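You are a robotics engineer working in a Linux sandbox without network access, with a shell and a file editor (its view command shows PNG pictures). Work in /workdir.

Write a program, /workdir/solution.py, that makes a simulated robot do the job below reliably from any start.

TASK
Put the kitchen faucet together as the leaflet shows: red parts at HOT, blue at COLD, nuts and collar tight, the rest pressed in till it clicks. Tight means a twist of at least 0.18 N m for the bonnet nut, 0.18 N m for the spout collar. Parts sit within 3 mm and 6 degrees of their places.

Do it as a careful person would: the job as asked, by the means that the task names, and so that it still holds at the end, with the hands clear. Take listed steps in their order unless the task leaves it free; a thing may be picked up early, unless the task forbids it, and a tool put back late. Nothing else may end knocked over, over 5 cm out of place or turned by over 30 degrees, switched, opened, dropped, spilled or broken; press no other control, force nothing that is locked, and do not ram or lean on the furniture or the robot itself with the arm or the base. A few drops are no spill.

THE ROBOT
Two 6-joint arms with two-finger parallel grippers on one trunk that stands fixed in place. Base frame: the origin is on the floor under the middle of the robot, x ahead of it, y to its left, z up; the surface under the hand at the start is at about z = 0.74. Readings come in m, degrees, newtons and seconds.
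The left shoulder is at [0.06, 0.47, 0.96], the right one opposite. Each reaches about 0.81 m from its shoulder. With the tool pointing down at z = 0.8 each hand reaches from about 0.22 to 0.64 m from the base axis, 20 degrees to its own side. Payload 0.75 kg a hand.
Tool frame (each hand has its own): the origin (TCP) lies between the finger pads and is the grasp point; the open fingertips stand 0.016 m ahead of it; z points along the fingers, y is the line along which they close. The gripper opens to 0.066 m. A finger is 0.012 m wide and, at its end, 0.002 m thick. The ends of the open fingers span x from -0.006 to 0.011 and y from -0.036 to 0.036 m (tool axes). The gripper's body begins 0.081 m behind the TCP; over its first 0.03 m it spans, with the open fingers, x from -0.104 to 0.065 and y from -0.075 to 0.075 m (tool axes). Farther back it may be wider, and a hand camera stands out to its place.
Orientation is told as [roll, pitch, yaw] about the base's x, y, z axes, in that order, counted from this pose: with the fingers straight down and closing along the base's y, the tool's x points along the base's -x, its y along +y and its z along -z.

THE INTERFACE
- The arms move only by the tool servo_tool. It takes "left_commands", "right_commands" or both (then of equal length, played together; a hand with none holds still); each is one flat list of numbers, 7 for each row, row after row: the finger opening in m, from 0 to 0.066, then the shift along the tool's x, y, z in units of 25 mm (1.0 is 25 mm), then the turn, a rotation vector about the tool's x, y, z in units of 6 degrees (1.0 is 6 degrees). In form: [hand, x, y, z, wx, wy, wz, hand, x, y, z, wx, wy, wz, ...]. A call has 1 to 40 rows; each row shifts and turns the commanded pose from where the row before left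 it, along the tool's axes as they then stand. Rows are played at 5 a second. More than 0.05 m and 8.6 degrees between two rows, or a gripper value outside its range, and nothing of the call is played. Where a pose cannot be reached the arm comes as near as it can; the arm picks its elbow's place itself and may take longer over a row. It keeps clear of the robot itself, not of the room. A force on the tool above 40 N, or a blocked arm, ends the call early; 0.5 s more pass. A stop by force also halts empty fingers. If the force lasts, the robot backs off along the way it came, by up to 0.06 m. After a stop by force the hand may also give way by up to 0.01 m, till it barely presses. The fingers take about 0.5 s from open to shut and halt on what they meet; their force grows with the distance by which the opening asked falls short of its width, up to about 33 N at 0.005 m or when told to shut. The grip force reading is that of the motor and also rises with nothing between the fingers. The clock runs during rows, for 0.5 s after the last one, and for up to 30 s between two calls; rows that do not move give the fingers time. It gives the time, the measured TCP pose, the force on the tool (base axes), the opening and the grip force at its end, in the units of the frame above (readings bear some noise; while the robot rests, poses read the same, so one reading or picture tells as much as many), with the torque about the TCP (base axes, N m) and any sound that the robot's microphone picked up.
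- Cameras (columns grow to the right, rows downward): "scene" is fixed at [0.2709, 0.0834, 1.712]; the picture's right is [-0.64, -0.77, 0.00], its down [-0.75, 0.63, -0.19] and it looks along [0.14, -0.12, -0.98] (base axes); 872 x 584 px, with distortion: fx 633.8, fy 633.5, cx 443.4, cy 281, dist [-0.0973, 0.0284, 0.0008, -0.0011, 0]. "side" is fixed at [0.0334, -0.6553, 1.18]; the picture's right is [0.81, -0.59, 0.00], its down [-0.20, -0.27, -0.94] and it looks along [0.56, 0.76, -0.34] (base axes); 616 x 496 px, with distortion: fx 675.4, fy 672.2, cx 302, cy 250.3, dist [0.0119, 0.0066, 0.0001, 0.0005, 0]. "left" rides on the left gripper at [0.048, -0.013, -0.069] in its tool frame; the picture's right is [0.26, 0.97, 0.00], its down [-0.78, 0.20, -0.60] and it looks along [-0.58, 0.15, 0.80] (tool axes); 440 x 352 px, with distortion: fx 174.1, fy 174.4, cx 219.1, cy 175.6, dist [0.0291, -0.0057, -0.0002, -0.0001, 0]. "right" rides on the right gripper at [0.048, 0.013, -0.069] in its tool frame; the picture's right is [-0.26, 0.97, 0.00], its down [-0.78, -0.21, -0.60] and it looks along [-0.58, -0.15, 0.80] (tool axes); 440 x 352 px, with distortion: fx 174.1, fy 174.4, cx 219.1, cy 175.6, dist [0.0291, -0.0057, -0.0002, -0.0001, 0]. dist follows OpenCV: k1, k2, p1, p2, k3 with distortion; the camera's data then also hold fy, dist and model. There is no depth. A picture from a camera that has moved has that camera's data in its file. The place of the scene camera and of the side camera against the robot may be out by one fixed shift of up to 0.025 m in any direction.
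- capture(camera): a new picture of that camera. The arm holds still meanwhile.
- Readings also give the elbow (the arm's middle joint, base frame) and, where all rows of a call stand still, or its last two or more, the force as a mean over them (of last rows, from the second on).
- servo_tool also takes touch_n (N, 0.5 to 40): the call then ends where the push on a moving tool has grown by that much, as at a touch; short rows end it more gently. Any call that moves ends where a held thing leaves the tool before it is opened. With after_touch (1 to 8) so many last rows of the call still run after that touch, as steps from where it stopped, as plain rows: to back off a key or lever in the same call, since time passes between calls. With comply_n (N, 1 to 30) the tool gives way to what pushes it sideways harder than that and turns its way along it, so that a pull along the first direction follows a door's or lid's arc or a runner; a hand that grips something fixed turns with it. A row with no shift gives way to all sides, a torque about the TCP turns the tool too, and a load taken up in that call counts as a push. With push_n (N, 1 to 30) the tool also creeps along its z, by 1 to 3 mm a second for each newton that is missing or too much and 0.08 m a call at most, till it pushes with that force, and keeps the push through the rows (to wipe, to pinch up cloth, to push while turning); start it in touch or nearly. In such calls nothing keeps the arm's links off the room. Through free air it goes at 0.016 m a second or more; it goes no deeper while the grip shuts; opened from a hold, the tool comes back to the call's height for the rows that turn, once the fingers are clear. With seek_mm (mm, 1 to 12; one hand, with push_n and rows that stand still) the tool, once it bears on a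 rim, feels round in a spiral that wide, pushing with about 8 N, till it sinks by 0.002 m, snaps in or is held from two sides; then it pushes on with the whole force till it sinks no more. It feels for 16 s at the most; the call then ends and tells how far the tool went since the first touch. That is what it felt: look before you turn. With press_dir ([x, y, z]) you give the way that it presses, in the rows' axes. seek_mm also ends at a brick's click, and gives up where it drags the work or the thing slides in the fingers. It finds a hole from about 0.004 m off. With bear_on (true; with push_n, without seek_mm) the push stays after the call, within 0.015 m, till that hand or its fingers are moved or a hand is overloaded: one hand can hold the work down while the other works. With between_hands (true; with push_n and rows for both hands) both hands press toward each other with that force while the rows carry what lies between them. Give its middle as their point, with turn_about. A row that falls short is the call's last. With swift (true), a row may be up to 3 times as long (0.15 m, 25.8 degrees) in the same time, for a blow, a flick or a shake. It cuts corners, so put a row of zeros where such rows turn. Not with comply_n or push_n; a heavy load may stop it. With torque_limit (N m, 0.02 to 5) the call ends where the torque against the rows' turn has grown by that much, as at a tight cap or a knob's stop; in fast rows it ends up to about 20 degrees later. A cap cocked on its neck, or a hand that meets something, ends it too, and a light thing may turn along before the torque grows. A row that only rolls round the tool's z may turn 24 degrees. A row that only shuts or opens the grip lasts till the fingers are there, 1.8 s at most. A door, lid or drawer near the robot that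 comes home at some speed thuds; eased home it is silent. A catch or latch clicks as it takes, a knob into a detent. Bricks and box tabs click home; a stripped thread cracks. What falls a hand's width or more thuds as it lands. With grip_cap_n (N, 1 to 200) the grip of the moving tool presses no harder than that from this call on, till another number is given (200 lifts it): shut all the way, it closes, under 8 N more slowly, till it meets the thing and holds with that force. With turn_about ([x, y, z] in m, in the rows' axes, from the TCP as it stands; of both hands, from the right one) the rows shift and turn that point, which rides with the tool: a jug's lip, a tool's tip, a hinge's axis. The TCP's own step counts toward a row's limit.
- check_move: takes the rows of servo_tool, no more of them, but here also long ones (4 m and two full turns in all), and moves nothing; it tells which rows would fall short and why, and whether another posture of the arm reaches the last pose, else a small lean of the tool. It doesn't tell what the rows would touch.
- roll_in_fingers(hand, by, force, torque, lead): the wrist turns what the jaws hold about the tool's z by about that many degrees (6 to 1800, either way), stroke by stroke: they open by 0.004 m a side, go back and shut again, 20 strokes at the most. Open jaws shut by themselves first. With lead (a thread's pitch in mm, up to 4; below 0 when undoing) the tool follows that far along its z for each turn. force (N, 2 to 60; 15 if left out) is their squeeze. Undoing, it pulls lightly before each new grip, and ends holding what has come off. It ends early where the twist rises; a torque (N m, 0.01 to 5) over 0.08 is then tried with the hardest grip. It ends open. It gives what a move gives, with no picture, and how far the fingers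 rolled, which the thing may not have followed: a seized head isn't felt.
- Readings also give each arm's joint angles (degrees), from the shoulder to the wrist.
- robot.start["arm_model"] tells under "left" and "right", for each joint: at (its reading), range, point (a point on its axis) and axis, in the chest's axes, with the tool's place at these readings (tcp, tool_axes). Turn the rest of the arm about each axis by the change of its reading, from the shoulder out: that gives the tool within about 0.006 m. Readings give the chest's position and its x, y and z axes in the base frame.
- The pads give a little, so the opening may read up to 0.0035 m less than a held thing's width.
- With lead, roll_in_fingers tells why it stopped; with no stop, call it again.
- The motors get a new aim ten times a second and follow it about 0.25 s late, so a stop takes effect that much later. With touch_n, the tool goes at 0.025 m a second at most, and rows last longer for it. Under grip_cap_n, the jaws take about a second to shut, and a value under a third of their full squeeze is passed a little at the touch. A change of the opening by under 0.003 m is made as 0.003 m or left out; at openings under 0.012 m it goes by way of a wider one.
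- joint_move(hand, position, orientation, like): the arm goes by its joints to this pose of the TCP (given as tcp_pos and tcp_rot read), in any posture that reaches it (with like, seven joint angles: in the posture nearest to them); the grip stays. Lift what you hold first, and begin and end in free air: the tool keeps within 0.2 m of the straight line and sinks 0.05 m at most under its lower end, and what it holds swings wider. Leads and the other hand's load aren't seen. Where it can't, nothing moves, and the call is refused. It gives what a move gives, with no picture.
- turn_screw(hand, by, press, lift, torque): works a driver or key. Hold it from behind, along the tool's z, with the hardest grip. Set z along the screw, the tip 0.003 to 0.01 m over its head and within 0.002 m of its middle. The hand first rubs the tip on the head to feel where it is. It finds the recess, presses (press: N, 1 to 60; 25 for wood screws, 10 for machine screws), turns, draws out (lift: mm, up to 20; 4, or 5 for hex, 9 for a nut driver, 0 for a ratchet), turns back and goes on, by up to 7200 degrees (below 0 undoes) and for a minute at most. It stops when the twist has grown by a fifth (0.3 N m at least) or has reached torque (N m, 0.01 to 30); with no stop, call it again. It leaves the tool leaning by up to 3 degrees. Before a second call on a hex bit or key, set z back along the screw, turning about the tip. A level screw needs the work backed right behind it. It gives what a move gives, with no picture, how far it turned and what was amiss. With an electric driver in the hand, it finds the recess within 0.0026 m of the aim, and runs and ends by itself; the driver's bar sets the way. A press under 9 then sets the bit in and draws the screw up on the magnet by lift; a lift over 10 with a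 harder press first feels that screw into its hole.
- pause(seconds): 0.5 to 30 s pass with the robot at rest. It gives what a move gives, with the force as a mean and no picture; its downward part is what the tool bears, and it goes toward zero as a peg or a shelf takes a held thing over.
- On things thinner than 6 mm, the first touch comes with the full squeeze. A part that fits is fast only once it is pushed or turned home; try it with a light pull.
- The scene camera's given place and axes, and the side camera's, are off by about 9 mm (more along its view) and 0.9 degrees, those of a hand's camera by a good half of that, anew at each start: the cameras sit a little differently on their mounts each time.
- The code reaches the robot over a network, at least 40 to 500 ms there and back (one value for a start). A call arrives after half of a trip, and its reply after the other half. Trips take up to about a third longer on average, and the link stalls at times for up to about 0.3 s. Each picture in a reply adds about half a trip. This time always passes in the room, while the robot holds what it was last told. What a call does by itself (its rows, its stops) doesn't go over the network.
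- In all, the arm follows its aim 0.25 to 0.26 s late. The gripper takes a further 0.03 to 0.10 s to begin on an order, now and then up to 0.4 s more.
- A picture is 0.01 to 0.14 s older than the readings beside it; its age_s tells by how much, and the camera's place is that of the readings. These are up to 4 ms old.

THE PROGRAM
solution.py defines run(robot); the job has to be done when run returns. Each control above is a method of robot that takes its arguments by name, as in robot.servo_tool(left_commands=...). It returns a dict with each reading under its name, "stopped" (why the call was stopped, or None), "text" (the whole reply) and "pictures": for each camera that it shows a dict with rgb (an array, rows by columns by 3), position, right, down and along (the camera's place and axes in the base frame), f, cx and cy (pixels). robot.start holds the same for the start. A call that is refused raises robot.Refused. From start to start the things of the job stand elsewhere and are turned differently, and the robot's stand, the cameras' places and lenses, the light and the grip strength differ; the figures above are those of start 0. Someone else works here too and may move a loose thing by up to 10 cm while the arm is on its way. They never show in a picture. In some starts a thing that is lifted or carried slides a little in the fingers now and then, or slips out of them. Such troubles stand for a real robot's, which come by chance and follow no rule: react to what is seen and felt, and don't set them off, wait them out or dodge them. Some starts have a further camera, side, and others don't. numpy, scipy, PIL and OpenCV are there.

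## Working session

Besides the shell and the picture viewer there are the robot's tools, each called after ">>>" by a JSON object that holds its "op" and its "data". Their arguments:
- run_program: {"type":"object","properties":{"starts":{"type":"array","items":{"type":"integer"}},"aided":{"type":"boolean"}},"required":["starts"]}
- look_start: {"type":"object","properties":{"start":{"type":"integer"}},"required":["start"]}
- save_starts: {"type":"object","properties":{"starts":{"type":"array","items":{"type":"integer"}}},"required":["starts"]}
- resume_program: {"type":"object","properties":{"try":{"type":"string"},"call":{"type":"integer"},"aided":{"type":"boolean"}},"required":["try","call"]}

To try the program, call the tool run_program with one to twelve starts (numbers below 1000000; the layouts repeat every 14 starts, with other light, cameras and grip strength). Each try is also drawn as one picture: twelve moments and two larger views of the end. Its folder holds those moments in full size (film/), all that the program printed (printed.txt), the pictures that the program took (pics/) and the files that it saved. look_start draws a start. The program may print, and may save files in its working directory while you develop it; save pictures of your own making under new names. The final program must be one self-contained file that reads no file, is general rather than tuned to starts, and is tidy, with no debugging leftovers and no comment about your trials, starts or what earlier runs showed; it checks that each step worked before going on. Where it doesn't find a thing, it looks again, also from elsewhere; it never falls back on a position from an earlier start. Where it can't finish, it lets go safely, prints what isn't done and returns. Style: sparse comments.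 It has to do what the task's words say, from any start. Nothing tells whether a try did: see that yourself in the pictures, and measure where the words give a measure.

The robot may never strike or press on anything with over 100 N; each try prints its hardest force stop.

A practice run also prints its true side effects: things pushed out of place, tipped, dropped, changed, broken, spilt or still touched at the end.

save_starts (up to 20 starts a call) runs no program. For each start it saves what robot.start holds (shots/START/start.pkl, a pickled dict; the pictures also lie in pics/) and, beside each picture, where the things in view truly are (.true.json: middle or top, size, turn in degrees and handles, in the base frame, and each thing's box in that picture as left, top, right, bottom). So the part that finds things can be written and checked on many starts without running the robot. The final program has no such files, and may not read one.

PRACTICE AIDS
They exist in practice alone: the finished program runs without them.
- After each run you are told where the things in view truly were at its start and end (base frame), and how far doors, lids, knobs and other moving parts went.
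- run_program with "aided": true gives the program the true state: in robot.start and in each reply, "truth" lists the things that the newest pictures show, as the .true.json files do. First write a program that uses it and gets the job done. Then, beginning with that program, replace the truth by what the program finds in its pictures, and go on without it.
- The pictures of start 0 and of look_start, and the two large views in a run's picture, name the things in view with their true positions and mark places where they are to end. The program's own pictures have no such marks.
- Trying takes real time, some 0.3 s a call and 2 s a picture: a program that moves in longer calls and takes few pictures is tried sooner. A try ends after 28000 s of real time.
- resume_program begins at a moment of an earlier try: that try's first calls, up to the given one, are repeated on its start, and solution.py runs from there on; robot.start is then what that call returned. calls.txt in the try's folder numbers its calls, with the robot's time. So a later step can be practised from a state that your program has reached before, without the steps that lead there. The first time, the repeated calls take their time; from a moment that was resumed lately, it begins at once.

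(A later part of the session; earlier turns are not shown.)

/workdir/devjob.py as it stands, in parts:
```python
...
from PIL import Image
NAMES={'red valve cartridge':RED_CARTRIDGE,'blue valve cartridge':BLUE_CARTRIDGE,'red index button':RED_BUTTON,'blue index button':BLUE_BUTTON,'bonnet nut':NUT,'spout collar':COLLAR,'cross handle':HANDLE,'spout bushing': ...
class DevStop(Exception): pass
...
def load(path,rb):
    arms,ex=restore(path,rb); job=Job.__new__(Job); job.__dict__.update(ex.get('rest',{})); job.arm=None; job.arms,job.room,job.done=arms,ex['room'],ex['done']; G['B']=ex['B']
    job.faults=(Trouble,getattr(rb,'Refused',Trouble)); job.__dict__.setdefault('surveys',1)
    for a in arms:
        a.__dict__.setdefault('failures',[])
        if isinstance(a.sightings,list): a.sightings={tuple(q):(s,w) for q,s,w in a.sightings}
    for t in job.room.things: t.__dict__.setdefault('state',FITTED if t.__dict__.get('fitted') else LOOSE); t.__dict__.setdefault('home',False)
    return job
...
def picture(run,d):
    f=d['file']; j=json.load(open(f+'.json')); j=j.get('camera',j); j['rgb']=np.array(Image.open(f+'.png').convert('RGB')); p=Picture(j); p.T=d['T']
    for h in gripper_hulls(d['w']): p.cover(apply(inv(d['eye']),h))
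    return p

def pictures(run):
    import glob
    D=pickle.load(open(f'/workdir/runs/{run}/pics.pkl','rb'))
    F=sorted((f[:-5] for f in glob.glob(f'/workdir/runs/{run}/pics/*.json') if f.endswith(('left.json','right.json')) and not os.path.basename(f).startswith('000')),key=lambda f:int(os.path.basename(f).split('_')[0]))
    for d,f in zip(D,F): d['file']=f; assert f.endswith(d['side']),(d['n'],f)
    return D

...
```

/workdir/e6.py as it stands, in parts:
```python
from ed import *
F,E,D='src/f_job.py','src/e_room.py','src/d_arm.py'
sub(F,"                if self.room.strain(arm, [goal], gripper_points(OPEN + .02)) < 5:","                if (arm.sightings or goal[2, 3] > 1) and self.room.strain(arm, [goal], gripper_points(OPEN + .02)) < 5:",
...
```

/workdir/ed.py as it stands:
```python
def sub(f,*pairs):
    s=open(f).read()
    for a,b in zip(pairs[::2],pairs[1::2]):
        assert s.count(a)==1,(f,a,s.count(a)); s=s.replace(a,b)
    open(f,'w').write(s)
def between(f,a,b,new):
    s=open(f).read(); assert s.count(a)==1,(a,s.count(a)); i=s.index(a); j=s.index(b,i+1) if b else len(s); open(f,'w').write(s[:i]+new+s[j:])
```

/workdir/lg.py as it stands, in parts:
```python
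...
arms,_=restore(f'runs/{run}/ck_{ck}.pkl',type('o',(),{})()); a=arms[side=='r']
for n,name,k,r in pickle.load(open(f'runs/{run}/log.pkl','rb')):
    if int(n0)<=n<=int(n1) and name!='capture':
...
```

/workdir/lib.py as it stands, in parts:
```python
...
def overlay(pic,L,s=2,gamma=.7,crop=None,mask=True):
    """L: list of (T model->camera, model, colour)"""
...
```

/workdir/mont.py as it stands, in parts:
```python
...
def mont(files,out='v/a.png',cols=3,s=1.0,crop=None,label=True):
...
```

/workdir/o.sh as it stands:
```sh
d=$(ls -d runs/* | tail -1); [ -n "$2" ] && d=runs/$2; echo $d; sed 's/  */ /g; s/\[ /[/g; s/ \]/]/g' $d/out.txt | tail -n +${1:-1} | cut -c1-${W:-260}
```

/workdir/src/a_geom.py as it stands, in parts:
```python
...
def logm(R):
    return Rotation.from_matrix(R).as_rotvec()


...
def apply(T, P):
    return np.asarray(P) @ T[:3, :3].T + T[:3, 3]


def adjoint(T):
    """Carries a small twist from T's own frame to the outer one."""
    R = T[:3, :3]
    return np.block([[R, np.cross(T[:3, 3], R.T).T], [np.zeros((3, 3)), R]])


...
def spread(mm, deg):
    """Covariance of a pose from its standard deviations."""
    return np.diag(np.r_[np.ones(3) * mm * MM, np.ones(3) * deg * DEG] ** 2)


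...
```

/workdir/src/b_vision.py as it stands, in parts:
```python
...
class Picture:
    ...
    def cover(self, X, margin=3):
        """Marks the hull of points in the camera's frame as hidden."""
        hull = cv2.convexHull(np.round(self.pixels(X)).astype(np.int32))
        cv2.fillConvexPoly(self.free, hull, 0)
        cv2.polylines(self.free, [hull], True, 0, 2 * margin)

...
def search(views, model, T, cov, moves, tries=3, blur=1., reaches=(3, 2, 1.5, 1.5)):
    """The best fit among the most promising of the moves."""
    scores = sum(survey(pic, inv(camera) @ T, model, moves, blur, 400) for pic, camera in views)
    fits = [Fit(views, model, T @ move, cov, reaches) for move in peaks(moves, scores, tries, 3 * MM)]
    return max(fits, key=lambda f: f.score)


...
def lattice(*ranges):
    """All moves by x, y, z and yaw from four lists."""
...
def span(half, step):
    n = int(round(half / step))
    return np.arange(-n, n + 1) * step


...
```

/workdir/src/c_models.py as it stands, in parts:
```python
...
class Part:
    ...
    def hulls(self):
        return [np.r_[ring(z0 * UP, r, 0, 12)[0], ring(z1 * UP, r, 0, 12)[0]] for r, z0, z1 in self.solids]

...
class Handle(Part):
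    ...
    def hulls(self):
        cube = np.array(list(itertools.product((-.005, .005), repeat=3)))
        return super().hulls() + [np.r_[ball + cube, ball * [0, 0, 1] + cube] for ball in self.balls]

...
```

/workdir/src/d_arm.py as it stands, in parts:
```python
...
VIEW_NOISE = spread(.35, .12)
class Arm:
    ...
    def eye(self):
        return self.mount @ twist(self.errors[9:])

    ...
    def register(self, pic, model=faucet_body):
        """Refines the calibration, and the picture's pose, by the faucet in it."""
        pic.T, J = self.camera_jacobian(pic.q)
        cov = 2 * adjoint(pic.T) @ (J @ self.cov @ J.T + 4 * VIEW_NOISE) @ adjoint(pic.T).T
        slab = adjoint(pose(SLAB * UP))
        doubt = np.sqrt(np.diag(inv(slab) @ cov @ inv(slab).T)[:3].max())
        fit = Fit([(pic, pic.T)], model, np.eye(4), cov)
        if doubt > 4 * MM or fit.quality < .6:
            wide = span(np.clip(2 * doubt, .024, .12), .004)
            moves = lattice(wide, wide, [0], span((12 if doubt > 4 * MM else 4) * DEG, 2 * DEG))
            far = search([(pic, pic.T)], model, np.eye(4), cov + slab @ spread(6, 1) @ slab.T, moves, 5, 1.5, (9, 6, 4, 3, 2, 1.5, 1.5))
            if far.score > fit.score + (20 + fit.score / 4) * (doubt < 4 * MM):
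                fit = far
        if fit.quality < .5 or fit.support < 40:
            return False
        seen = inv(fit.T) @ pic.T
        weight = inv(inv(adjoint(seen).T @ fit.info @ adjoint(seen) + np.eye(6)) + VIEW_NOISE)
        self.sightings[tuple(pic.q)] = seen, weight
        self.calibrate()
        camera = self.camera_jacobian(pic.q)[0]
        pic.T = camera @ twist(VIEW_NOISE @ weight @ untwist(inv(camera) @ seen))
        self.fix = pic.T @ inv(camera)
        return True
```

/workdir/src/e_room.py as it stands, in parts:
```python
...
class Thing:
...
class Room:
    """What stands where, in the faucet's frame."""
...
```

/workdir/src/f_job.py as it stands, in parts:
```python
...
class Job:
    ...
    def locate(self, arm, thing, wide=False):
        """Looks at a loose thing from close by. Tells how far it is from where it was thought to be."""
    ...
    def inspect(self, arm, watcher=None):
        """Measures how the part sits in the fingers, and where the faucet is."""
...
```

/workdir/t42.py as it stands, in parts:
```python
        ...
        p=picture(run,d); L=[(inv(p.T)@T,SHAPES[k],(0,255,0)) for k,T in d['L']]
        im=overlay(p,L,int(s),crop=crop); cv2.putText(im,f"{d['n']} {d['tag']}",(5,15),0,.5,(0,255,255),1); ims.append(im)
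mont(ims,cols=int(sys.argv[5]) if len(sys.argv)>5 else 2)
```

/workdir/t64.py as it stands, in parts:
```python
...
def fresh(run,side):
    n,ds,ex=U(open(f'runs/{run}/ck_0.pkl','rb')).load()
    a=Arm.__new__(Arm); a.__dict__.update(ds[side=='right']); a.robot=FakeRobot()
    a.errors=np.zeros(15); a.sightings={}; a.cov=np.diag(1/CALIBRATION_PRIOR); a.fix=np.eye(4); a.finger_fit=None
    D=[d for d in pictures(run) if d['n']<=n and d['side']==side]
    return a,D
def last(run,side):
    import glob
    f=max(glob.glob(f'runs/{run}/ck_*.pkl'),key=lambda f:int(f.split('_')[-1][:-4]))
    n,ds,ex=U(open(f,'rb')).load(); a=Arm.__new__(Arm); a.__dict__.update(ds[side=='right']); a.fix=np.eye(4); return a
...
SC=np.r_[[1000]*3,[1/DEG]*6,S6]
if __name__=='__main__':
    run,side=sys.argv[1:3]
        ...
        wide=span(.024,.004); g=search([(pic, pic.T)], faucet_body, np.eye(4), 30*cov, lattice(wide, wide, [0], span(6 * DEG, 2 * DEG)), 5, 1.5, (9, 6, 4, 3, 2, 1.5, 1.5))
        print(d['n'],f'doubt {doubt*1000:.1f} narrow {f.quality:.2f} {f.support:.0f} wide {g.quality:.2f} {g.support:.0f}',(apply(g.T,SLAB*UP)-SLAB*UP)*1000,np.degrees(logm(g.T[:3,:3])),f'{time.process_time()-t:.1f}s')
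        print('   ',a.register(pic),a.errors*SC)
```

```bash
cd /workdir; for r in runs/035*; do echo $r $(grep -c "inspect.* reg-" $r/out.txt) $(grep -c "CHECK.* reg-" $r/out.txt) $(grep -c "locate.* reg-" $r/out.txt) $(grep -c "reg" $r/out.txt); done; grep -h "inspect.* reg-\|CHECK.* reg-" runs/035_start{75,76,77,78,80,81,82,83,84,85,86}/out.txt | sed 's/  */ /g' | cut -c1-150 | head -40
```

```text
runs/035_start75 14 2 25 109
runs/035_start76 12 2 24 101
runs/035_start77 8 1 16 93
runs/035_start78 15 2 31 117
runs/035_start79 90 0 4 94
runs/035_start80 7 3 26 100
runs/035_start81 8 1 20 104
runs/035_start82 3 2 17 98
runs/035_start83 7 2 23 120
runs/035_start84 20 6 17 100
runs/035_start85 6 2 18 97
runs/035_start86 12 3 22 102
52 t136 inspect reg- q 0.40 s 29 d [0.1 0.1 0.4 -0.0 0.2 0.0] w 25.2 foot[-115.4 -148.8 -31.5] tilt[0.4 -0.0] | true-est [2.2 -0.6 0.5] yaw 2 tilt 0
85 t192 inspect reg- q 0.57 s 49 d [-0.9 0.0 -0.3 -0.1 0.1 0.0] w 14.7 foot[-111.6 127.7 -51.2] tilt[0.2 -0.2] | true-est [-0.3 -0.3 -0.8] yaw 7 tilt 
118 t243 inspect reg- q 0.65 s 46 d [0.1 0.1 0.7 -0.1 -0.2 -0.0] w 14.7 foot[-58.1 135.6 -53.3] tilt[0.1 -0.0] | true-est [-0.8 -0.1 0.3] yaw 7 tilt 1
120 t249 inspect reg- q 0.63 s 45 d [0.2 0.0 -0.6 0.2 0.3 -0.0] w 14.7 foot[-220.0 -6.9 -63.5] tilt[0.1 -0.3] | true-est [0.4 -0.2 0.5] yaw -38 tilt 1
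139 t284 inspect reg- q 0.65 s 61 d [-1.0 -0.1 -0.3 0.2 -0.0 -0.1] w 14.4 foot[-225.1 -5.5 -57.2] tilt[-0.2 0.4] | true-est [1.5 -0.6 -0.8] yaw -39 ti
171 t334 inspect reg- q 0.61 s 46 d [-0.3 -0.1 -0.0 -0.1 0.2 0.1] w 38.7 foot[-177.1 -42.6 -56.1] tilt[0.4 0.3] | true-est [0.4 -1.1 -0.9] yaw -1 tilt
319 t598 CHECK spout collar reg- rise 0.2 q 0.77 yaw -0.0 | true-est [0.4 0.2 0.3] yaw -27 tilt 0
456 t840 CHECK bonnet nut reg- rise 0.6 q 0.56 yaw 0.0 | true-est [0.3 -0.4 0.0] yaw 12 tilt 0
470 t867 inspect reg- q 0.61 s 59 d [-0.3 0.1 -1.4 0.1 -0.4 -0.0] w 37.2 foot[-193.2 44.4 -55.2] tilt[-0.3 0.0] | true-est [0.4 -1.1 -1.8] yaw 17 tilt
610 t1115 inspect reg- q 0.55 s 56 d [0.3 0.1 -0.5 0.4 -0.1 0.7] w 27.6 foot[-164.7 50.1 -66.4] tilt[-0.1 0.2] yaw 103.9 | true-est [2.1 1.9 -3.6] yaw
639 t1165 inspect reg- q 0.74 s 15 d [0.8 0.0 -0.7 -0.0 0.0 -0.0] w 17.4 foot[36.8 144.5 -41.1] tilt[0.2 -0.1] | true-est [-0.7 0.2 -0.9] yaw 6 tilt 1
641 t1172 inspect reg- q 0.89 s 18 d [0.2 -0.0 -0.1 0.0 -0.0 0.0] w 17.4 foot[-221.4 -3.6 -65.9] tilt[0.1 -0.6] | true-est [-0.2 -0.5 -0.1] yaw -40 ti
718 t1297 inspect reg- q 0.64 s 67 d [-1.0 -0.0 -0.8 -0.1 0.4 -0.5] w 27.9 foot[-165.8 -47.0 -56.6] tilt[0.1 -1.1] yaw 106.2 | true-est [-1.8 0.3 -1.4
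805 t1422 inspect reg- q 0.55 s 56 d [-0.3 0.0 0.0 -0.4 0.1 -1.4] w 27.9 foot[-155.9 37.0 -57.9] tilt[0.2 0.1] yaw -13.5 | true-est [0.5 0.6 -0.1] yaw
843 t1481 inspect reg- q 0.59 s 13 d [-0.2 -0.0 0.1 0.0 -0.0 -0.0] w 17.1 foot[-10.5 141.2 -42.3] tilt[0.1 -0.2] | true-est [0.6 0.3 0.3] yaw 6 tilt 0
875 t1532 inspect reg- q 0.96 s 23 d [-1.1 0.1 -1.4 -0.1 -0.1 0.0] w 17.1 foot[-222.0 -6.3 -52.7] tilt[0.1 -0.2] | true-est [1.5 0.2 -1.3] yaw -40 til
56 t154 inspect reg- q 0.33 s 24 d [-0.2 0.1 0.3 -0.0 0.1 0.0] w 25.1 foot[-66.3 -200.3 -36.3] tilt[1.3 0.6] | true-est [2.2 -0.2 0.3] yaw 17 tilt 1
90 t216 inspect reg- q 0.62 s 60 d [-0.5 0.1 -0.6 0.2 -0.1 -0.1] w 14.5 foot[-86.4 148.4 -51.7] tilt[0.5 0.1] | true-est [0.5 -0.1 -0.3] yaw -8 tilt 1
118 t266 inspect reg- q 0.60 s 49 d [-0.8 0.0 -0.0 0.1 -0.1 0.0] w 14.5 foot[-29.6 143.9 -53.2] tilt[-0.1 -0.2] | true-est [-0.3 -0.5 0.2] yaw -7 tilt
120 t272 inspect reg- q 0.61 s 50 d [0.0 0.1 0.0 0.1 -0.1 0.0] w 14.5 foot[-206.9 -6.2 -66.3] tilt[0.1 0.2] | true-est [0.4 -0.0 0.3] yaw -37 tilt 1
326 t660 CHECK spout collar reg- rise -0.1 q 0.70 yaw 0.0 | true-est [0.4 0.0 0.3] yaw 29 tilt 0
462 t941 CHECK bonnet nut reg- rise -0.1 q 0.59 yaw -0.0 | true-est [0.3 -0.6 0.0] yaw -76 tilt 0
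478 t972 inspect reg- q 0.72 s 68 d [-0.3 0.1 -0.1 0.0 0.0 -0.0] w 37.4 foot[-219.2 -15.6 -57.2] tilt[-0.1 0.2] | true-est [0.5 -0.2 0.2] yaw 31 tilt 
604 t1233 inspect reg- q 0.60 s 63 d [0.1 -0.1 0.1 0.0 0.2 -0.4] w 25.5 foot[-165.7 49.6 -66.9] tilt[0.0 0.2] yaw 15.2 | true-est [0.1 -0.8 -0.1] yaw 
628 t1282 inspect reg- q 0.82 s 17 d [-0.9 -0.1 -0.7 0.0 -0.0 -0.0] w 17.4 foot[62.5 131.0 -42.9] tilt[0.3 0.0] | true-est [0.6 -0.5 -1.1] yaw -7 tilt
630 t1289 inspect reg- q 0.95 s 20 d [0.0 -0.0 0.0 0.0 -0.0 -0.0] w 17.4 foot[-216.9 47.9 -61.9] tilt[-0.4 0.4] | true-est [1.5 -0.6 -2.1] yaw -37 til
727 t1457 inspect-SLID reg- q 0.69 s 71 d [1.5 -0.1 -1.7 0.2 -1.3 0.7] w 26.8 foot[-167.4 -48.3 -56.1] tilt[0.4 0.8] yaw 12.2 | true-est [0.7 0.5 -1.9
758 t1513 inspect-SLID reg- q 0.55 s 55 d [0.1 -0.0 0.7 -0.2 -11.2 -0.9] w 25.5 foot[-168.2 -77.5 -56.4] tilt[-10.6 -2.1] yaw 59.2 | true-est [-3.1 -1
788 t1568 inspect reg- q 0.46 s 10 d [-0.1 -0.1 0.4 0.0 -0.0 -0.0] w 17.4 foot[19.4 137.7 -43.2] tilt[-0.0 -0.3] | true-est [0.6 -0.2 0.2] yaw -6 tilt
815 t1617 inspect reg- q 0.87 s 20 d [-0.9 0.2 -0.4 -0.1 -0.1 0.1] w 17.4 foot[-220.7 49.6 -54.6] tilt[0.3 -0.1] | true-est [0.2 0.7 -0.4] yaw -37 til
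85 t206 inspect reg- q 0.57 s 56 d [-0.1 0.1 -0.6 -0.1 0.1 0.1] w 14.4 foot[-96.3 172.4 -51.5] tilt[0.1 -0.4] | true-est [2.5 -0.1 -0.5] yaw -12 tilt 
115 t257 inspect reg- q 0.70 s 56 d [0.7 0.2 0.9 0.0 -0.3 0.0] w 14.4 foot[-42.2 161.0 -53.5] tilt[-0.1 0.1] | true-est [0.4 0.3 1.5] yaw -13 tilt 1
135 t299 inspect reg- q 0.64 s 64 d [-0.3 -0.2 -1.6 0.1 0.1 -0.1] w 14.4 foot[-205.2 50.0 -55.3] tilt[-0.0 0.3] | true-est [0.4 -0.2 -1.7] yaw -45 til
166 t356 inspect reg- q 0.69 s 49 d [-0.0 0.1 -0.2 -0.0 0.1 0.0] w 38.8 foot[-214.6 -27.4 -57.9] tilt[0.3 -0.4] | true-est [1.8 0.3 -1.1] yaw -30 tilt
483 t951 inspect reg- q 0.77 s 73 d [-0.7 -0.1 0.1 -0.2 0.0 0.1] w 36.8 foot[-124.2 -28.1 -57.9] tilt[0.7 0.4] | true-est [1.4 0.4 -0.1] yaw 24 tilt 1
614 t1215 inspect reg- q 0.80 s 18 d [-0.3 -0.0 -0.0 -0.0 0.0 -0.0] w 17.2 foot[54.1 143.0 -40.7] tilt[-0.2 0.4] | true-est [1.1 -0.8 -0.3] yaw -11 ti
616 t1222 inspect reg- q 0.95 s 21 d [-0.0 -0.1 0.1 0.0 -0.0 -0.0] w 17.2 foot[-217.5 -36.1 -64.0] tilt[-0.3 0.2] | true-est [1.8 -0.1 -3.0] yaw -42 t
680 t1325 CHECK spout reg- rise -2.9 q 0.76 yaw 0.5 | true-est [1.7 -1.1 0.0] yaw 0 tilt 0
772 t1489 inspect reg- q 0.51 s 12 d [0.1 -0.1 0.3 0.0 0.0 -0.0] w 17.2 foot[7.5 153.8 -44.0] tilt[0.1 -0.3] | true-est [0.7 -0.5 1.0] yaw -12 tilt 0
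54 t134 inspect reg- q 0.61 s 44 d [-0.0 0.1 -1.3 0.1 -0.6 -0.0] w 25.9 foot[-164.3 -171.3 -32.9] tilt[0.5 -0.2] | true-est [2.0 -0.3 -1.1] yaw -2 til
```

```bash
cd /workdir; W=200 sh o.sh 1 035_start84 | awk '/STEP 6/,/STEP 7/' | grep -v "way \|TRUTH" | cut -d' ' -f1,3- | tail -45; grep FINAL runs/035_start84/out.txt
```

```text
560 STEP 6 spout cpu 88
560 pick right cross handle [-94.5 3.0 740.4] az 35 lean 28 strain 1.9
562 locate reg[-0.0 0.0 -0.0] q 0.53 s 72 alt [] d [-0.2 0.5 0.7] | true-est [0.3 -0.0 -0.3] yaw -8 tilt 0
564 locate reg[-0.0 0.2 0.2] q 0.57 s 76 alt [] d [0.1 -0.0 3.8] | true-est [0.3 -0.2 -0.2] yaw -8 tilt 0
567 locate reg[-0.1 0.3 0.1] q 0.50 s 65 alt [] d [0.1 -0.0 -0.2] | true-est [0.3 -0.2 -0.2] yaw -8 tilt 0
569 grip r F[4.8 7.5 -0.2] Mz 0.09 w 27.7 32.0 
573 inspect reg[0.1 0.1 -0.3] q 0.52 s 54 d [0.1 -0.2 -0.7 -0.5 0.0 -0.9] w 27.7 foot[-101.3 1.0 -57.0] tilt[0.6 0.4] yaw 85.5 | true-est [1.7 0.9 -1.0] yaw -5 tilt 0
573 set_down [-166.7 51.6 740.0]
575 inspect reg- q 0.60 s 62 d [-0.7 -0.0 0.8 0.7 -0.1 1.6] w 27.7 foot[-166.5 -50.6 -67.2] tilt[0.3 0.1] yaw 103.1 | true-est [-0.2 -0.2 -0.8] yaw 14 tilt 1
583 set down
583 pick left blue button [51.7 268.3 753.0] az 0 lean 10 strain 3.4
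586 locate reg- q 0.89 s 36 alt [0.0 0.7] d [0.3 0.5 -0.0] | true-est [-1.0 -0.6 -0.0] yaw 28 tilt 0
588 locate reg- q 0.87 s 35 alt [] d [-0.1 0.1 -0.0] | true-est [-0.9 -0.7 -0.1] yaw 28 tilt 0
591 locate reg- q 0.85 s 34 alt [] d [0.5 -0.1 -0.0] | true-est [-1.4 -0.6 -0.2] yaw 28 tilt 0
593 grip l F[-7.5 3.1 2.0] Mz -0.07 w 17.5 33.1 
596 inspect reg- q 0.85 s 20 d [0.1 0.0 -0.8 -0.0 -0.0 0.0] w 17.5 foot[51.8 167.7 -42.6] tilt[-0.1 0.0] | true-est [0.2 -0.2 -1.4] yaw 28 tilt 1
596 set_down [-180.0 -36.8 740.0]
598 inspect reg- q 0.94 s 22 d [0.0 -0.1 0.1 0.0 -0.0 -0.0] w 17.5 foot[-179.5 -37.5 -64.1] tilt[0.0 -0.0] | true-est [0.9 -0.7 -1.9] yaw -33 tilt 1
605 set down
605 pick right spout [64.6 -215.8 742.0] az 89 lean 45 strain 3.0
608 TROUBLE spout: the spout isn't in its place
642 stock 16 pics: cartridge board [-16.8 231.6 740.6], spout board [-17.9 -233.0 740.2], spout [57.9 -217.0 742.0], cross handle [-147.2 -122.5 740.2], cross handle [-166.1 52.7 740.1], red but
642 pick right spout [57.9 -217.0 742.0] az 88 lean 45 strain 3.1
644 locate reg[0.0 0.1 0.2] q 0.67 s 92 alt [] d [0.3 0.0 0.4] | true-est [-0.2 0.1 0.1] yaw -2 tilt 1
646 locate reg[0.1 0.0 0.2] q 0.64 s 55 alt [] d [-0.0 -0.6 -0.2] | true-est [-0.2 0.7 0.1] yaw -2 tilt 1
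652 locate reg[0.0 0.1 -0.0] q 0.66 s 49 alt [] d [0.0 -0.5 -0.0] | true-est [-0.1 1.2 0.1] yaw -2 tilt 1
654 grip r F[2.3 0.8 0.1] Mz -0.07 w 17.2 32.9 
658 inspect reg- q 0.59 s 50 d [0.1 -0.1 0.2 -0.1 0.2 0.1] w 17.2 foot[58.1 -119.1 -37.0] tilt[-1.0 1.0] yaw -2.0 | true-est [1.0 2.8 1.0] yaw -2 tilt 1
662 inspect reg- q 0.62 s 195 d [-0.8 0.1 -0.3 1.1 -0.4 1.0] w 17.2 foot[-2.1 -2.2 28.1] tilt[0.1 0.4] yaw -1.0 | true-est [2.9 1.2 1.9] yaw 0 tilt 1
669 inspect reg- q 0.56 s 175 d [-0.6 -0.0 1.6 0.3 -0.1 -0.5] w 17.2 foot[-0.5 1.1 16.7] tilt[-0.4 0.1] yaw 0.2 | true-est [2.3 -1.1 2.3] yaw 1 tilt 0
673 inspect reg- q 0.59 s 186 d [-0.1 -0.0 -0.2 0.3 -0.1 0.3] w 17.2 foot[0.2 0.1 20.7] tilt[-0.6 -0.1] yaw -0.2 | true-est [1.6 -2.1 3.3] yaw 1 tilt 0
674 push 0 r F[-4.1 -1.7 0.6] Mz 0.02 w 17.2 foot[0.8 -0.6 11.5] tilt[-0.4 0.2] yaw -0.1 
675 push 3 r F[-11.2 -7.5 -0.2] Mz -0.06 w 17.2 foot[-0.7 -0.5 10.5] tilt[-0.0 0.1] yaw 0.2 
676 push 0 r F[2.4 1.5 1.9] Mz 0.01 w 17.2 foot[0.4 -0.6 -21.0] tilt[-0.2 0.1] yaw 0.1 
678 inspect reg- q 0.40 s 125 d [1.1 0.2 -0.3 0.2 0.5 0.1] w 17.2 foot[0.2 -2.6 -21.5] tilt[-0.2 0.5] yaw -0.1 | true-est [1.6 0.6 2.5] yaw 1 tilt 1
683 inspect reg- q 0.41 s 125 d [3.5 0.2 -0.6 1.0 0.5 1.8] w 17.2 foot[-0.8 -4.0 -25.1] tilt[0.5 0.9] yaw -2.1 | true-est [3.6 4.0 5.1] yaw 1 tilt 0
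690 inspect reg- q 0.45 s 139 d [-2.7 -0.3 -1.8 1.6 -1.8 1.9] w 17.2 foot[-0.3 3.0 -21.0] tilt[0.2 -1.6] yaw -2.0 | true-est [2.1 1.0 2.0] yaw 3 tilt 2
696 inspect reg- q 0.39 s 119 d [0.0 0.2 0.9 -0.8 1.3 -0.9] w 17.2 foot[0.4 0.5 -21.5] tilt[-1.0 0.6] yaw -0.3 | true-est [0.3 3.5 1.5] yaw 4 tilt 3
697 push 4 r F[-2.9 -1.0 4.1] Mz -0.09 w 17.2 foot[-0.3 -0.7 -27.3] tilt[-0.3 0.6] yaw 0.2 
698 push 8 r F[0.1 -1.1 12.4] Mz -0.04 w 17.2 foot[-0.4 -0.4 -27.5] tilt[0.1 0.0] yaw 0.1 
699 push 12 r F[-4.7 -2.4 13.8] Mz -0.10 w 17.2 foot[-0.5 -1.3 -28.8] tilt[0.2 0.0] yaw -0.1 snap
700 push 0 r F[3.2 0.5 7.2] Mz 0.12 w 17.2 foot[-0.3 -1.5 -29.0] tilt[0.2 0.2] yaw -0.0 
703 CHECK spout reg- rise -2.5 q 0.66 yaw 4.6 | true-est [1.7 -0.0 0.0] yaw 4 tilt 0
703 STEP 7 cross handle cpu 128
FINAL spout bushing | true-est [0.3 -1.0 0.0] yaw -33 tilt 0
FINAL red cartridge | true-est [0.2 0.4 0.0] yaw 13 tilt 0
FINAL blue cartridge | true-est [0.4 0.6 0.0] yaw -47 tilt 0
FINAL spout collar | true-est [0.3 0.0 0.3] yaw 62 tilt 0
FINAL bonnet nut | true-est [0.2 -0.6 0.0] yaw -3 tilt 0
FINAL bonnet nut | true-est [0.4 -0.4 0.0] yaw -63 tilt 0
FINAL spout | true-est [1.7 -0.0 0.0] yaw 4 tilt 0
FINAL cross handle | true-est [0.2 -0.6 0.3] yaw 92 tilt 0
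FINAL cross handle | true-est [0.4 -0.4 0.3] yaw 2 tilt 0
FINAL red button | true-est [0.2 -0.6 -0.3] yaw -2 tilt 0
FINAL blue button | true-est [0.4 -0.4 -0.3] yaw -61 tilt 0
```

```bash
cd /workdir; cat > t67.py <<'E'
from t64 import *
import glob
def rooms(run):
    R=[]
    for f in glob.glob(f'runs/{run}/ck_*.pkl'):
        n,ds,ex=U(open(f,'rb')).load(); R.append((n,ex['room']))
    return sorted(R,key=first)
if __name__=='__main__':
  run=sys.argv[1]; ns=[int(x) for x in sys.argv[2].split(',')]; s=int(sys.argv[3]) if len(sys.argv)>3 else 1
  R=rooms(run); ims=[]
  for d in pictures(run):
    if d['n'] in ns:
        room=([r for n,r in R if n<=d['n']] or [Room()])[-1]; pic=picture(run,d)
        if d['held'] is not None and d['L']:
            for hull in SHAPES[d['L'][0][0]].hulls(): pic.cover(apply(inv(d['eye'])@d['held'],hull),5)
        cov=4*adjoint(pic.T)@VIEW_NOISE@adjoint(pic.T).T
        f=Fit([(pic,pic.T)],room.faucet,np.eye(4),3*cov); print(d['n'],d['side'],d.get('ok'),f'{f.quality:.2f} {f.support:.0f}')
        L=[(inv(pic.T)@f.T,room.faucet,(0,255,0))]+[(inv(pic.T)@T,SHAPES[k],(0,0,255)) for k,T in d['L']]
        im=overlay(pic,L,s); cv2.putText(im,f"{d['n']} {d['tag']}",(5,15),0,.5,(0,255,255),1); ims.append(im)
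  mont(ims,cols=int(sys.argv[4]) if len(sys.argv)>4 else 2)
E
rm -f v/*.png; python t67.py 035_start84 672,673,695,696 2; python t67.py 035_start84 661,662,668,669,677,678,682,683,689,690,703 >/tmp/a.txt; cat /tmp/a.txt; python t67.py 035_start84 672,673,695,696 2 >/dev/null
```

```text
672 right True 0.85 99
673 left False 0.43 258
695 right True 0.81 119
696 left False 0.46 277
661 right True 0.85 95
662 left False 0.46 272
668 right True 0.83 99
669 left False 0.46 276
677 right True 0.81 120
678 left False 0.46 278
682 right True 0.80 119
683 left False 0.49 296
689 right True 0.82 119
690 left False 0.44 270
703 right False 0.43 165
```

View /workdir/v/a.png

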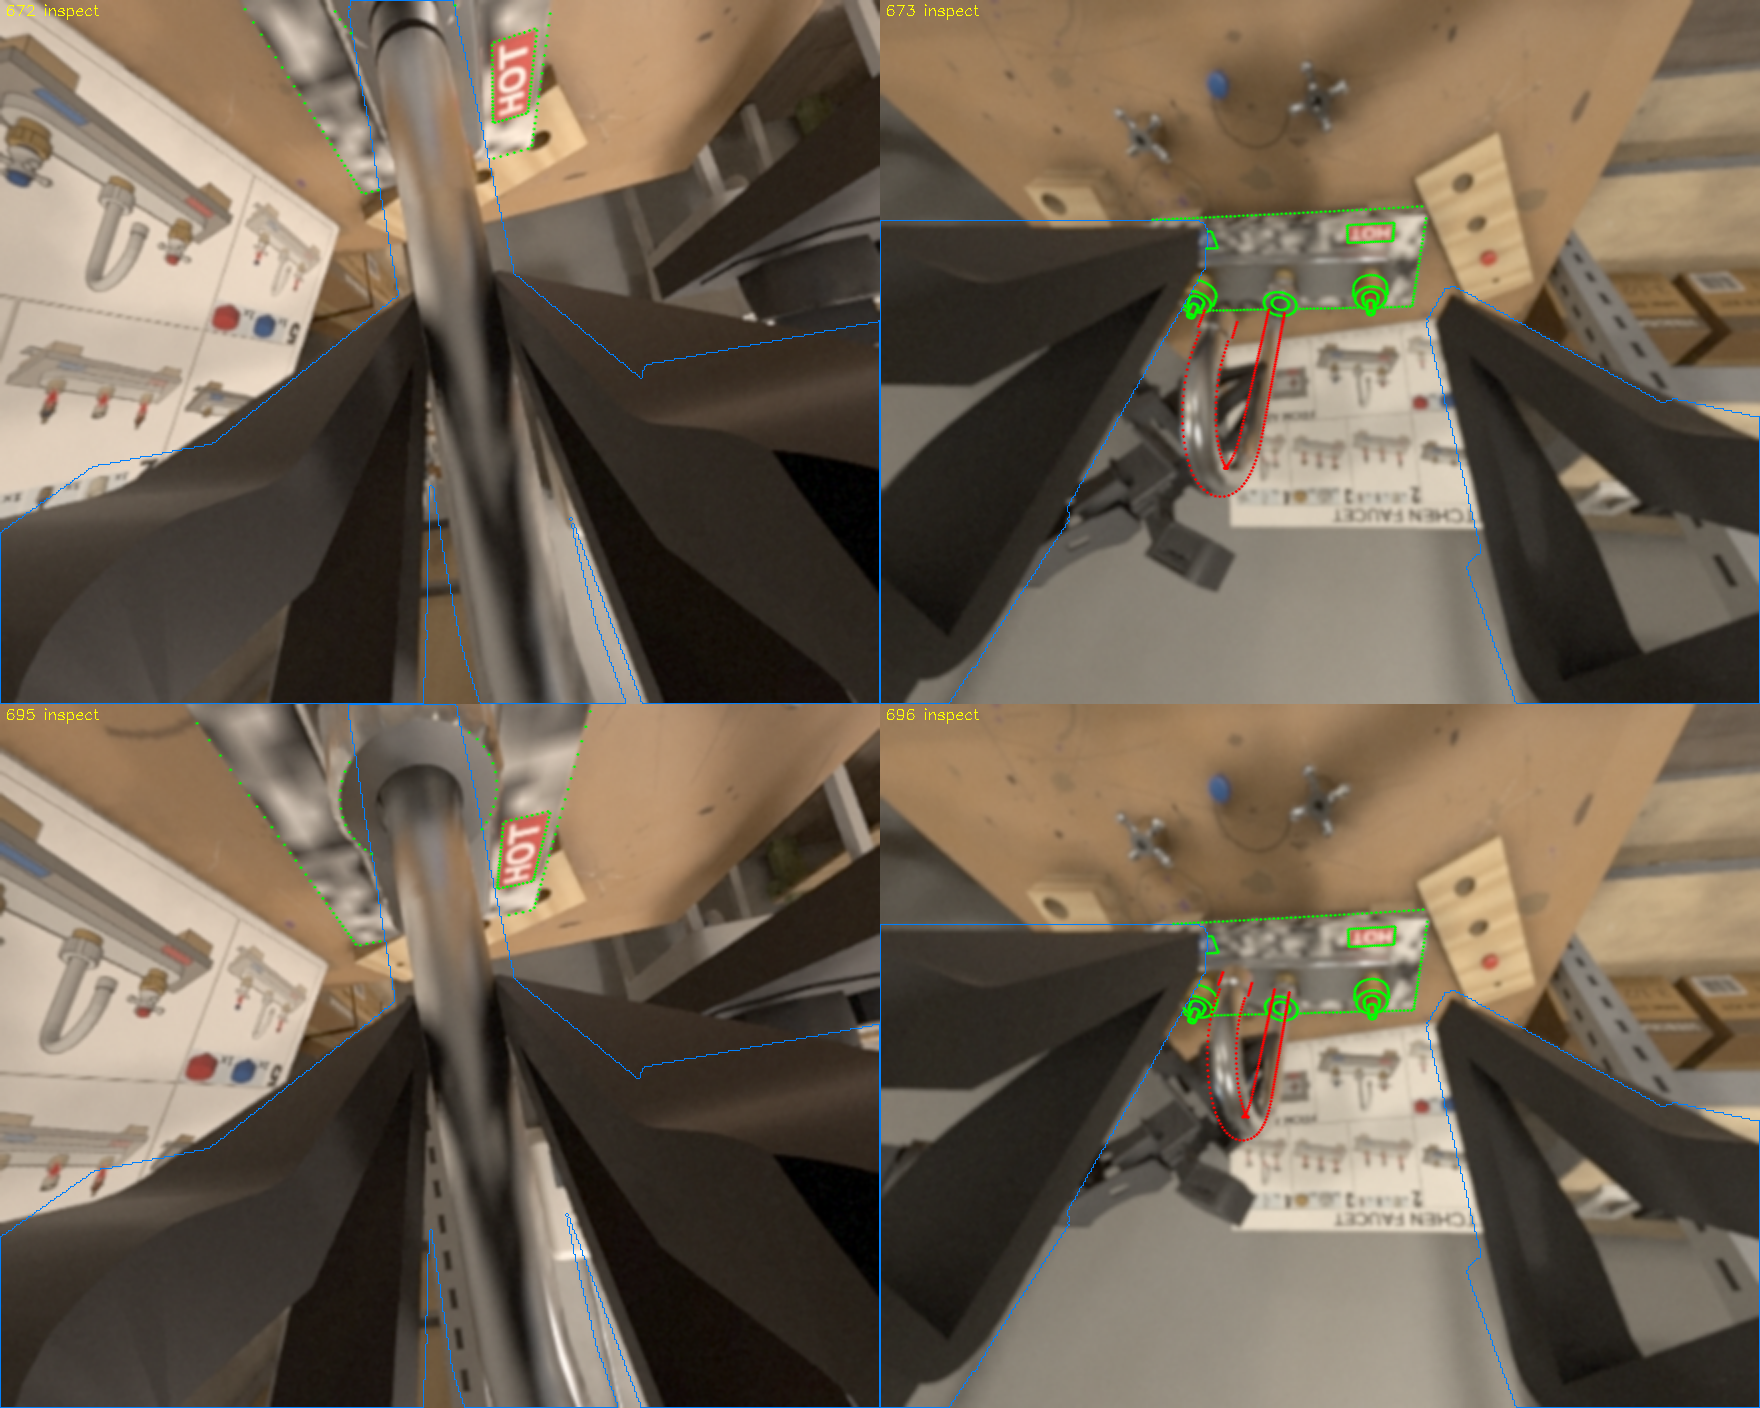

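```bash
cd /workdir; python - <<'E'
from ed import *
sub('src/d_arm.py',"if fit.quality < .5 or fit.support < 40:","if fit.quality < max(.52 - fit.support / 2000, .4) or fit.support < 40:")
E
cat > t68.py <<'E'
from t67 import *
import re
res=[]
for run in sys.argv[1:]:
    R=rooms(run); log=pickle.load(open(f'runs/{run}/log.pkl','rb')); tr={n:r.get('truth') for n,name,k,r in log}
    Bn=np.degrees(logm(U(open(f'runs/{run}/ck_0.pkl','rb')).load()[2]['B'][:3,:3])[2])
    for d in pictures(run):
        if d['tag']=='inspect' and d['held'] is None and d['L']:
            room=([r for n,r in R if n<=d['n']] or [Room()])[-1]; pic=picture(run,d); T=d['L'][0][1]
            cov=4*adjoint(pic.T)@VIEW_NOISE@adjoint(pic.T).T
            if not d['ok']: f=Fit([(pic,pic.T)],room.faucet,np.eye(4),3*cov); pic.T=inv(f.T)@pic.T
            t=[t for t in tr[d['n']] if t['name']=='gooseneck spout'][0]
            o=[]
            for mm,deg in((2,1.5),(1,1),(3,2.5)):
                f=search([(pic,pic.T)],HELD_SPOUT,T,spread(mm,[deg,deg,4]),lattice([0],span(.004,.002),[0],span(18*DEG,DEG)),4)
                o+=[Thing(0,f.T).yaw/DEG-(t['yaw']+90+Bn)]
            res.append([Thing(0,T).yaw/DEG-(t['yaw']+90+Bn),*o])
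            print(run[-2:],d['n'],f"z {T[2,3]*1000-835:.0f} true {t['yaw']+90} tilt {t['tilt']} err old,new",f1(res[-1]),f'q {f.quality:.2f} {f.support:.0f}')
res=np.array(res); print('mean',res.mean(0),'sd',res.std(0),'max',abs(res).max(0))
E
python t68.py 035_start{75,76,77,78,80,81,82,83,84,85,86} 034_start65 | cut -c1-100
```

```text
75 674 z 24 true 2.0 tilt 0 err old,new [-0.4 -0.3 -0.4 -0.3] q 0.73 165
75 679 z 20 true 1.0 tilt 0 err old,new [-0.6 -0.6 -0.6 -0.7] q 0.76 171
75 685 z 20 true 1.0 tilt 1 err old,new [-0.5 -0.5 -0.4 -0.5] q 0.76 169
75 689 z -25 true 0.0 tilt 1 err old,new [-0.2 -0.3 -0.2 -0.3] q 0.67 151
75 695 z -22 true 0.0 tilt 1 err old,new [0.1 0.0 0.1 -0.1] q 0.65 146
76 660 z 27 true 1.0 tilt 2 err old,new [-0.3 -0.4 -0.3 -0.4] q 0.73 164
76 667 z 20 true 1.0 tilt 0 err old,new [-0.9 -0.9 -0.9 -0.8] q 0.71 159
76 673 z 21 true 1.0 tilt 0 err old,new [-0.6 -0.5 -0.6 -0.5] q 0.71 160
76 677 z -24 true 1.0 tilt 0 err old,new [-0.8 -0.8 -0.8 -0.8] q 0.65 146
76 683 z -25 true 1.0 tilt 1 err old,new [-0.6 -0.4 -0.3 -0.5] q 0.65 146
76 689 z -22 true 1.0 tilt 1 err old,new [-0.2 -0.1 -0.0 -0.1] q 0.66 147
76 695 z -22 true 1.0 tilt 2 err old,new [-0.4 -0.3 -0.3 -0.3] q 0.62 139
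77 645 z 28 true -1.0 tilt 1 err old,new [-0.3 -0.4 -0.5 -0.4] q 0.65 145
77 652 z 19 true 0.0 tilt 0 err old,new [0.2 0.1 0.1 -0.1] q 0.70 157
77 658 z 20 true 1.0 tilt 1 err old,new [-0.9 -0.8 -0.9 -0.9] q 0.72 161
77 661 z 20 true 1.0 tilt 0 err old,new [-0.9 -1.0 -0.9 -1.0] q 0.69 155
77 666 z -22 true 1.0 tilt 1 err old,new [-0.7 -0.7 -0.7 -0.8] q 0.67 150
77 672 z -23 true 1.0 tilt 0 err old,new [-0.5 -0.5 -0.4 -0.6] q 0.64 143
78 702 z 28 true 1.0 tilt 1 err old,new [-10.4 9.1 9.1 -10.4] q 0.57 128
78 709 z 15 true 11.0 tilt 0 err old,new [-8.1 -9.0 -8.9 -8.9] q 0.58 124
78 716 z -9 true 8.0 tilt 1 err old,new [-8.9 -9.0 -9.0 -9.0] q 0.58 131
78 723 z 22 true 9.0 tilt 0 err old,new [-9.8 -25.1 -24.9 -25.3] q 0.63 141
78 728 z 12 true 9.0 tilt 6 err old,new [-0.5 -0.5 -0.4 -0.6] q 0.70 150
78 735 z -24 true 1.0 tilt 1 err old,new [-0.4 -0.4 -0.4 -0.4] q 0.69 155
78 741 z -27 true 0.0 tilt 1 err old,new [-0.5 -0.4 -0.5 -0.4] q 0.64 144
78 747 z -20 true 0.0 tilt 0 err old,new [-0.1 -0.1 -0.0 -0.1] q 0.63 142
80 778 z 31 true -2.0 tilt 1 err old,new [-1.0 -1.1 -1.1 -1.1] q 0.70 157
80 785 z 20 true 1.0 tilt 0 err old,new [-0.8 -0.9 -0.8 -1.0] q 0.77 172
80 790 z -25 true 0.0 tilt 0 err old,new [-0.2 -0.4 -0.3 -0.5] q 0.69 154
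80 796 z -25 true -1.0 tilt 1 err old,new [-0.1 -0.3 -0.2 -0.4] q 0.64 144
80 802 z -21 true -1.0 tilt 1 err old,new [0.4 0.4 0.4 1.0] q 0.64 143
81 672 z 26 true 0.0 tilt 1 err old,new [-0.3 -0.4 -0.4 -0.5] q 0.80 180
81 679 z 14 true 0.0 tilt 1 err old,new [0.3 0.1 0.2 0.0] q 0.76 169
81 686 z 22 true 0.0 tilt 0 err old,new [-0.4 -0.4 -0.5 -0.6] q 0.77 172
81 692 z 20 true 0.0 tilt 0 err old,new [-0.0 -0.1 -0.1 -0.1] q 0.77 173
81 697 z -25 true 0.0 tilt 0 err old,new [0.2 0.2 0.2 0.1] q 0.66 148
81 703 z -23 true 0.0 tilt 0 err old,new [0.3 0.3 0.4 0.1] q 0.72 161
82 743 z 35 true 0.0 tilt 0 err old,new [-0.3 -0.3 -0.3 -0.3] q 0.67 149
82 750 z 20 true 0.0 tilt 0 err old,new [-0.1 -0.2 -0.0 -0.1] q 0.69 154
82 755 z -27 true 0.0 tilt 2 err old,new [-0.9 -0.8 -0.7 -0.8] q 0.59 132
82 761 z -20 true 0.0 tilt 2 err old,new [-0.0 0.0 -0.0 0.0] q 0.60 134
82 767 z -24 true 0.0 tilt 1 err old,new [-0.2 -0.1 -0.1 -0.2] q 0.64 143
83 742 z 24 true 3.0 tilt 1 err old,new [-0.4 -0.3 -0.3 -0.3] q 0.76 170
83 749 z 20 true 0.0 tilt 1 err old,new [-0.0 0.1 0.0 0.1] q 0.76 169
83 755 z 20 true 0.0 tilt 1 err old,new [0.0 0.2 0.1 0.2] q 0.75 168
83 759 z -25 true 0.0 tilt 1 err old,new [-0.7 -0.7 -0.6 -0.7] q 0.64 144
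83 765 z -26 true 0.0 tilt 2 err old,new [-0.8 -0.7 -0.7 -0.7] q 0.66 148
83 771 z -24 true 0.0 tilt 2 err old,new [-0.5 -0.5 -0.4 -0.8] q 0.69 155
83 777 z -23 true -1.0 tilt 2 err old,new [-0.2 -0.2 -0.1 -0.2] q 0.68 153
84 662 z 28 true 0.0 tilt 1 err old,new [-1.1 -1.1 -1.0 -1.2] q 0.57 128
84 669 z 17 true 1.0 tilt 0 err old,new [-0.9 -0.8 -0.8 -0.9] q 0.55 123
84 673 z 21 true 1.0 tilt 0 err old,new [-1.3 -1.5 -1.4 -1.6] q 0.59 133
84 678 z -22 true 1.0 tilt 1 err old,new [-1.2 -0.7 -0.7 -0.7] q 0.51 115
84 683 z -25 true 1.0 tilt 0 err old,new [-3.2 -0.6 -0.5 -0.7] q 0.54 120
84 690 z -21 true 3.0 tilt 2 err old,new [-5.0 -5.2 -5.4 -5.2] q 0.41 91
84 696 z -22 true 4.0 tilt 3 err old,new [-4.4 -1.8 -5.1 -2.0] q 0.47 106
85 662 z 31 true 1.0 tilt 0 err old,new [-0.7 -0.8 -0.7 -0.6] q 0.75 167
85 668 z 20 true 1.0 tilt 0 err old,new [-1.2 -1.1 -1.2 -1.2] q 0.72 161
85 672 z -23 true 1.0 tilt 0 err old,new [-0.8 -0.9 -0.8 -0.9] q 0.67 151
85 678 z -24 true 1.0 tilt 0 err old,new [-0.5 -0.5 -0.5 -3.7] q 0.60 133
85 684 z -23 true 1.0 tilt 0 err old,new [-0.4 -0.4 -0.4 -0.4] q 0.68 152
85 690 z -23 true 0.0 tilt 1 err old,new [-0.0 -0.0 -0.0 -0.1] q 0.67 151
86 817 z 24 true 2.0 tilt 1 err old,new [-1.5 -1.4 -1.4 -1.4] q 0.60 134
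86 824 z 24 true 2.0 tilt 1 err old,new [-2.1 -2.1 -2.1 -2.0] q 0.51 114
86 831 z 18 true 2.0 tilt 1 err old,new [-1.2 -2.0 -1.9 -1.9] q 0.54 120
86 837 z 20 true 2.0 tilt 1 err old,new [-2.3 -1.7 -1.8 -2.3] q 0.54 121
86 848 z -24 true 1.0 tilt 1 err old,new [-1.0 -1.2 -1.1 -1.1] q 0.49 110
86 854 z -22 true 1.0 tilt 1 err old,new [-1.0 -1.3 -1.3 -1.3] q 0.47 106
86 860 z -27 true 1.0 tilt 1 err old,new [-0.9 -0.6 -0.9 -0.8] q 0.53 119
86 867 z -23 true 1.0 tilt 0 err old,new [-0.8 -0.9 -0.9 -1.1] q 0.52 116Traceback (most recent call last):
  File "/workdir/t68.py", line 6, in <module>
    Bn=np.degrees(logm(U(open(f'runs/{run}/ck_0.pkl','rb')).load()[2]['B'][:3,:3])[2])
                         ~~~~^^^^^^^^^^^^^^^^^^^^^^^^^^^^^
FileNotFoundError: [Errno 2] No such file or directory: 'runs/034_start65/ck_0.pkl'
```

```bash
cd /workdir; cat > t69.py <<'E'
from t67 import *
ims=[]
for a in sys.argv[1:]:
    run,ns=a.split(':'); ns=[int(x) for x in ns.split(',')]
    for d in pictures(run):
        if d['n'] in ns:
            pic=picture(run,d); c=[120,110,270,280]
            ims.append(overlay(pic,[],3,crop=c,mask=False)); im=overlay(pic,[(inv(pic.T)@T,SHAPES[k],(0,0,255)) for k,T in d['L']],3,crop=c,mask=False); cv2.putText(im,f"{run[-2:]} {d['n']}",(5,15),0,.5,(0,255,255),1); ims.append(im)
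mont(ims,cols=4)
E
rm -f v/*.png; python t69.py 035_start78:702,723 035_start84:690 035_start86:854;  W=200 sh o.sh 1 035_start78 | awk '$1>=690 && $1<=760' | grep -v "way \|TRUTH" | cut -d' ' -f1,3-
```

```text
691 locate reg- q 0.53 s 45 alt [] d [-0.5 -1.2 -0.3] | true-est [-0.7 1.5 0.4] yaw -4 tilt 1
694 grip r F[4.7 1.7 -0.1] Mz -0.04 w 17.0 33.2 
698 inspect reg[0.2 0.0 0.1] q 0.55 s 52 d [-1.2 0.3 1.4 0.2 -0.0 -0.1] w 17.0 foot[-11.7 -142.3 -32.8] tilt[-1.3 0.5] yaw -3.1 | true-est [-0.2 3.9 -11.2] yaw -2 tilt 1
702 inspect reg[-0.0 0.1 -0.0] q 0.55 s 176 d [-2.0 -0.3 1.1 6.7 -0.3 6.5] w 17.0 foot[-0.4 0.9 27.6] tilt[-0.1 0.5] yaw -9.4 | true-est [2.3 1.1 -10.6] yaw 1 tilt 1
709 inspect reg[-0.2 0.2 0.0] q 0.54 s 169 d [1.6 -0.4 0.7 -2.2 -0.8 -1.2] w 17.0 foot[-1.1 -1.1 14.8] tilt[1.0 -0.3] yaw 3.0 | true-est [3.0 0.8 -7.8] yaw 11 tilt 0
716 inspect-SLID reg[-0.2 0.1 0.0] q 0.52 s 170 d [18.7 0.0 20.6 1.1 0.6 0.1] w 17.0 foot[0.3 -0.1 -9.4] tilt[-0.4 0.7] yaw -0.9 | true-est [1.0 2.0 19.4] yaw 8 tilt 1
723 inspect reg[-0.1 0.1 0.0] q 0.53 s 172 d [-1.0 0.0 -1.1 0.9 -0.3 0.4] w 17.0 foot[1.0 -0.3 21.7] tilt[-0.6 -0.1] yaw -0.7 | true-est [0.2 0.1 17.3] yaw 9 tilt 0
724 push 0 r F[-3.3 -2.0 -1.0] Mz -0.08 w 17.0 foot[1.2 1.6 14.0] tilt[-0.5 -0.2] yaw 0.2 
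725 push 3 r F[0.9 1.0 0.4] Mz 0.01 w 17.0 foot[0.6 0.4 11.1] tilt[0.1 0.2] yaw 0.4 
726 push 0 r F[8.9 6.6 2.9] Mz -0.09 w 17.3 foot[-1.0 9.1 -4.8] tilt[-0.6 -1.6] yaw 0.2 
728 inspect-SLID reg[-0.2 0.0 0.0] q 0.65 s 207 d [-10.3 0.6 -12.8 -7.2 7.4 -4.5] w 17.3 foot[-1.6 -3.4 12.4] tilt[-0.2 5.8] yaw 8.5 | true-est [1.8 11.3 0.6] yaw 9 tilt 6
735 inspect reg[-0.1 0.1 -0.0] q 0.60 s 193 d [0.2 0.1 -0.5 -0.2 0.5 -0.4] w 17.0 foot[0.9 -1.6 -23.7] tilt[-0.9 0.7] yaw 0.6 | true-est [-0.0 1.6 0.7] yaw 1 tilt 1
741 inspect reg[-0.1 0.1 0.0] q 0.57 s 185 d [0.4 -0.1 0.2 0.6 0.1 -0.1] w 17.0 foot[0.4 -1.3 -26.7] tilt[-0.4 0.8] yaw -0.5 | true-est [1.5 1.3 2.7] yaw 0 tilt 1
747 inspect reg[-0.1 0.1 0.0] q 0.57 s 186 d [0.1 0.1 -0.0 -0.3 0.5 -0.3] w 17.0 foot[0.1 -1.3 -20.4] tilt[-0.4 0.8] yaw -0.0 | true-est [1.8 1.2 1.4] yaw 0 tilt 0
752 push 4 r F[-2.7 -1.7 2.9] Mz -0.11 w 17.0 foot[-0.9 -1.7 -27.2] tilt[-0.0 0.4] yaw 0.4 
753 push 8 r F[2.3 1.4 9.2] Mz 0.08 w 17.0 foot[-0.7 -1.0 -27.4] tilt[0.0 -0.0] yaw 0.2 
754 push 12 r F[3.8 2.0 12.7] Mz 0.09 w 17.0 foot[-0.7 -0.8 -27.4] tilt[0.1 -0.1] yaw 0.1 
755 push 16 r F[5.2 3.3 16.3] Mz 0.21 w 17.0 foot[-0.7 -0.4 -28.2] tilt[0.2 -0.1] yaw 0.0 snap
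756 push 0 r F[2.5 -1.6 2.9] Mz 0.23 w 17.0 foot[-0.5 -0.4 -28.5] tilt[0.3 -0.1] yaw -0.0 
759 CHECK spout reg[0.1 -0.2 -0.2] rise -2.5 q 0.62 yaw 0.9 | true-est [1.9 -0.0 0.0] yaw 0 tilt 0
759 STEP 7 cross handle cpu 124
759 pick left cross handle [-164.9 49.8 740.0] az 45 lean 28 strain 2.2
```

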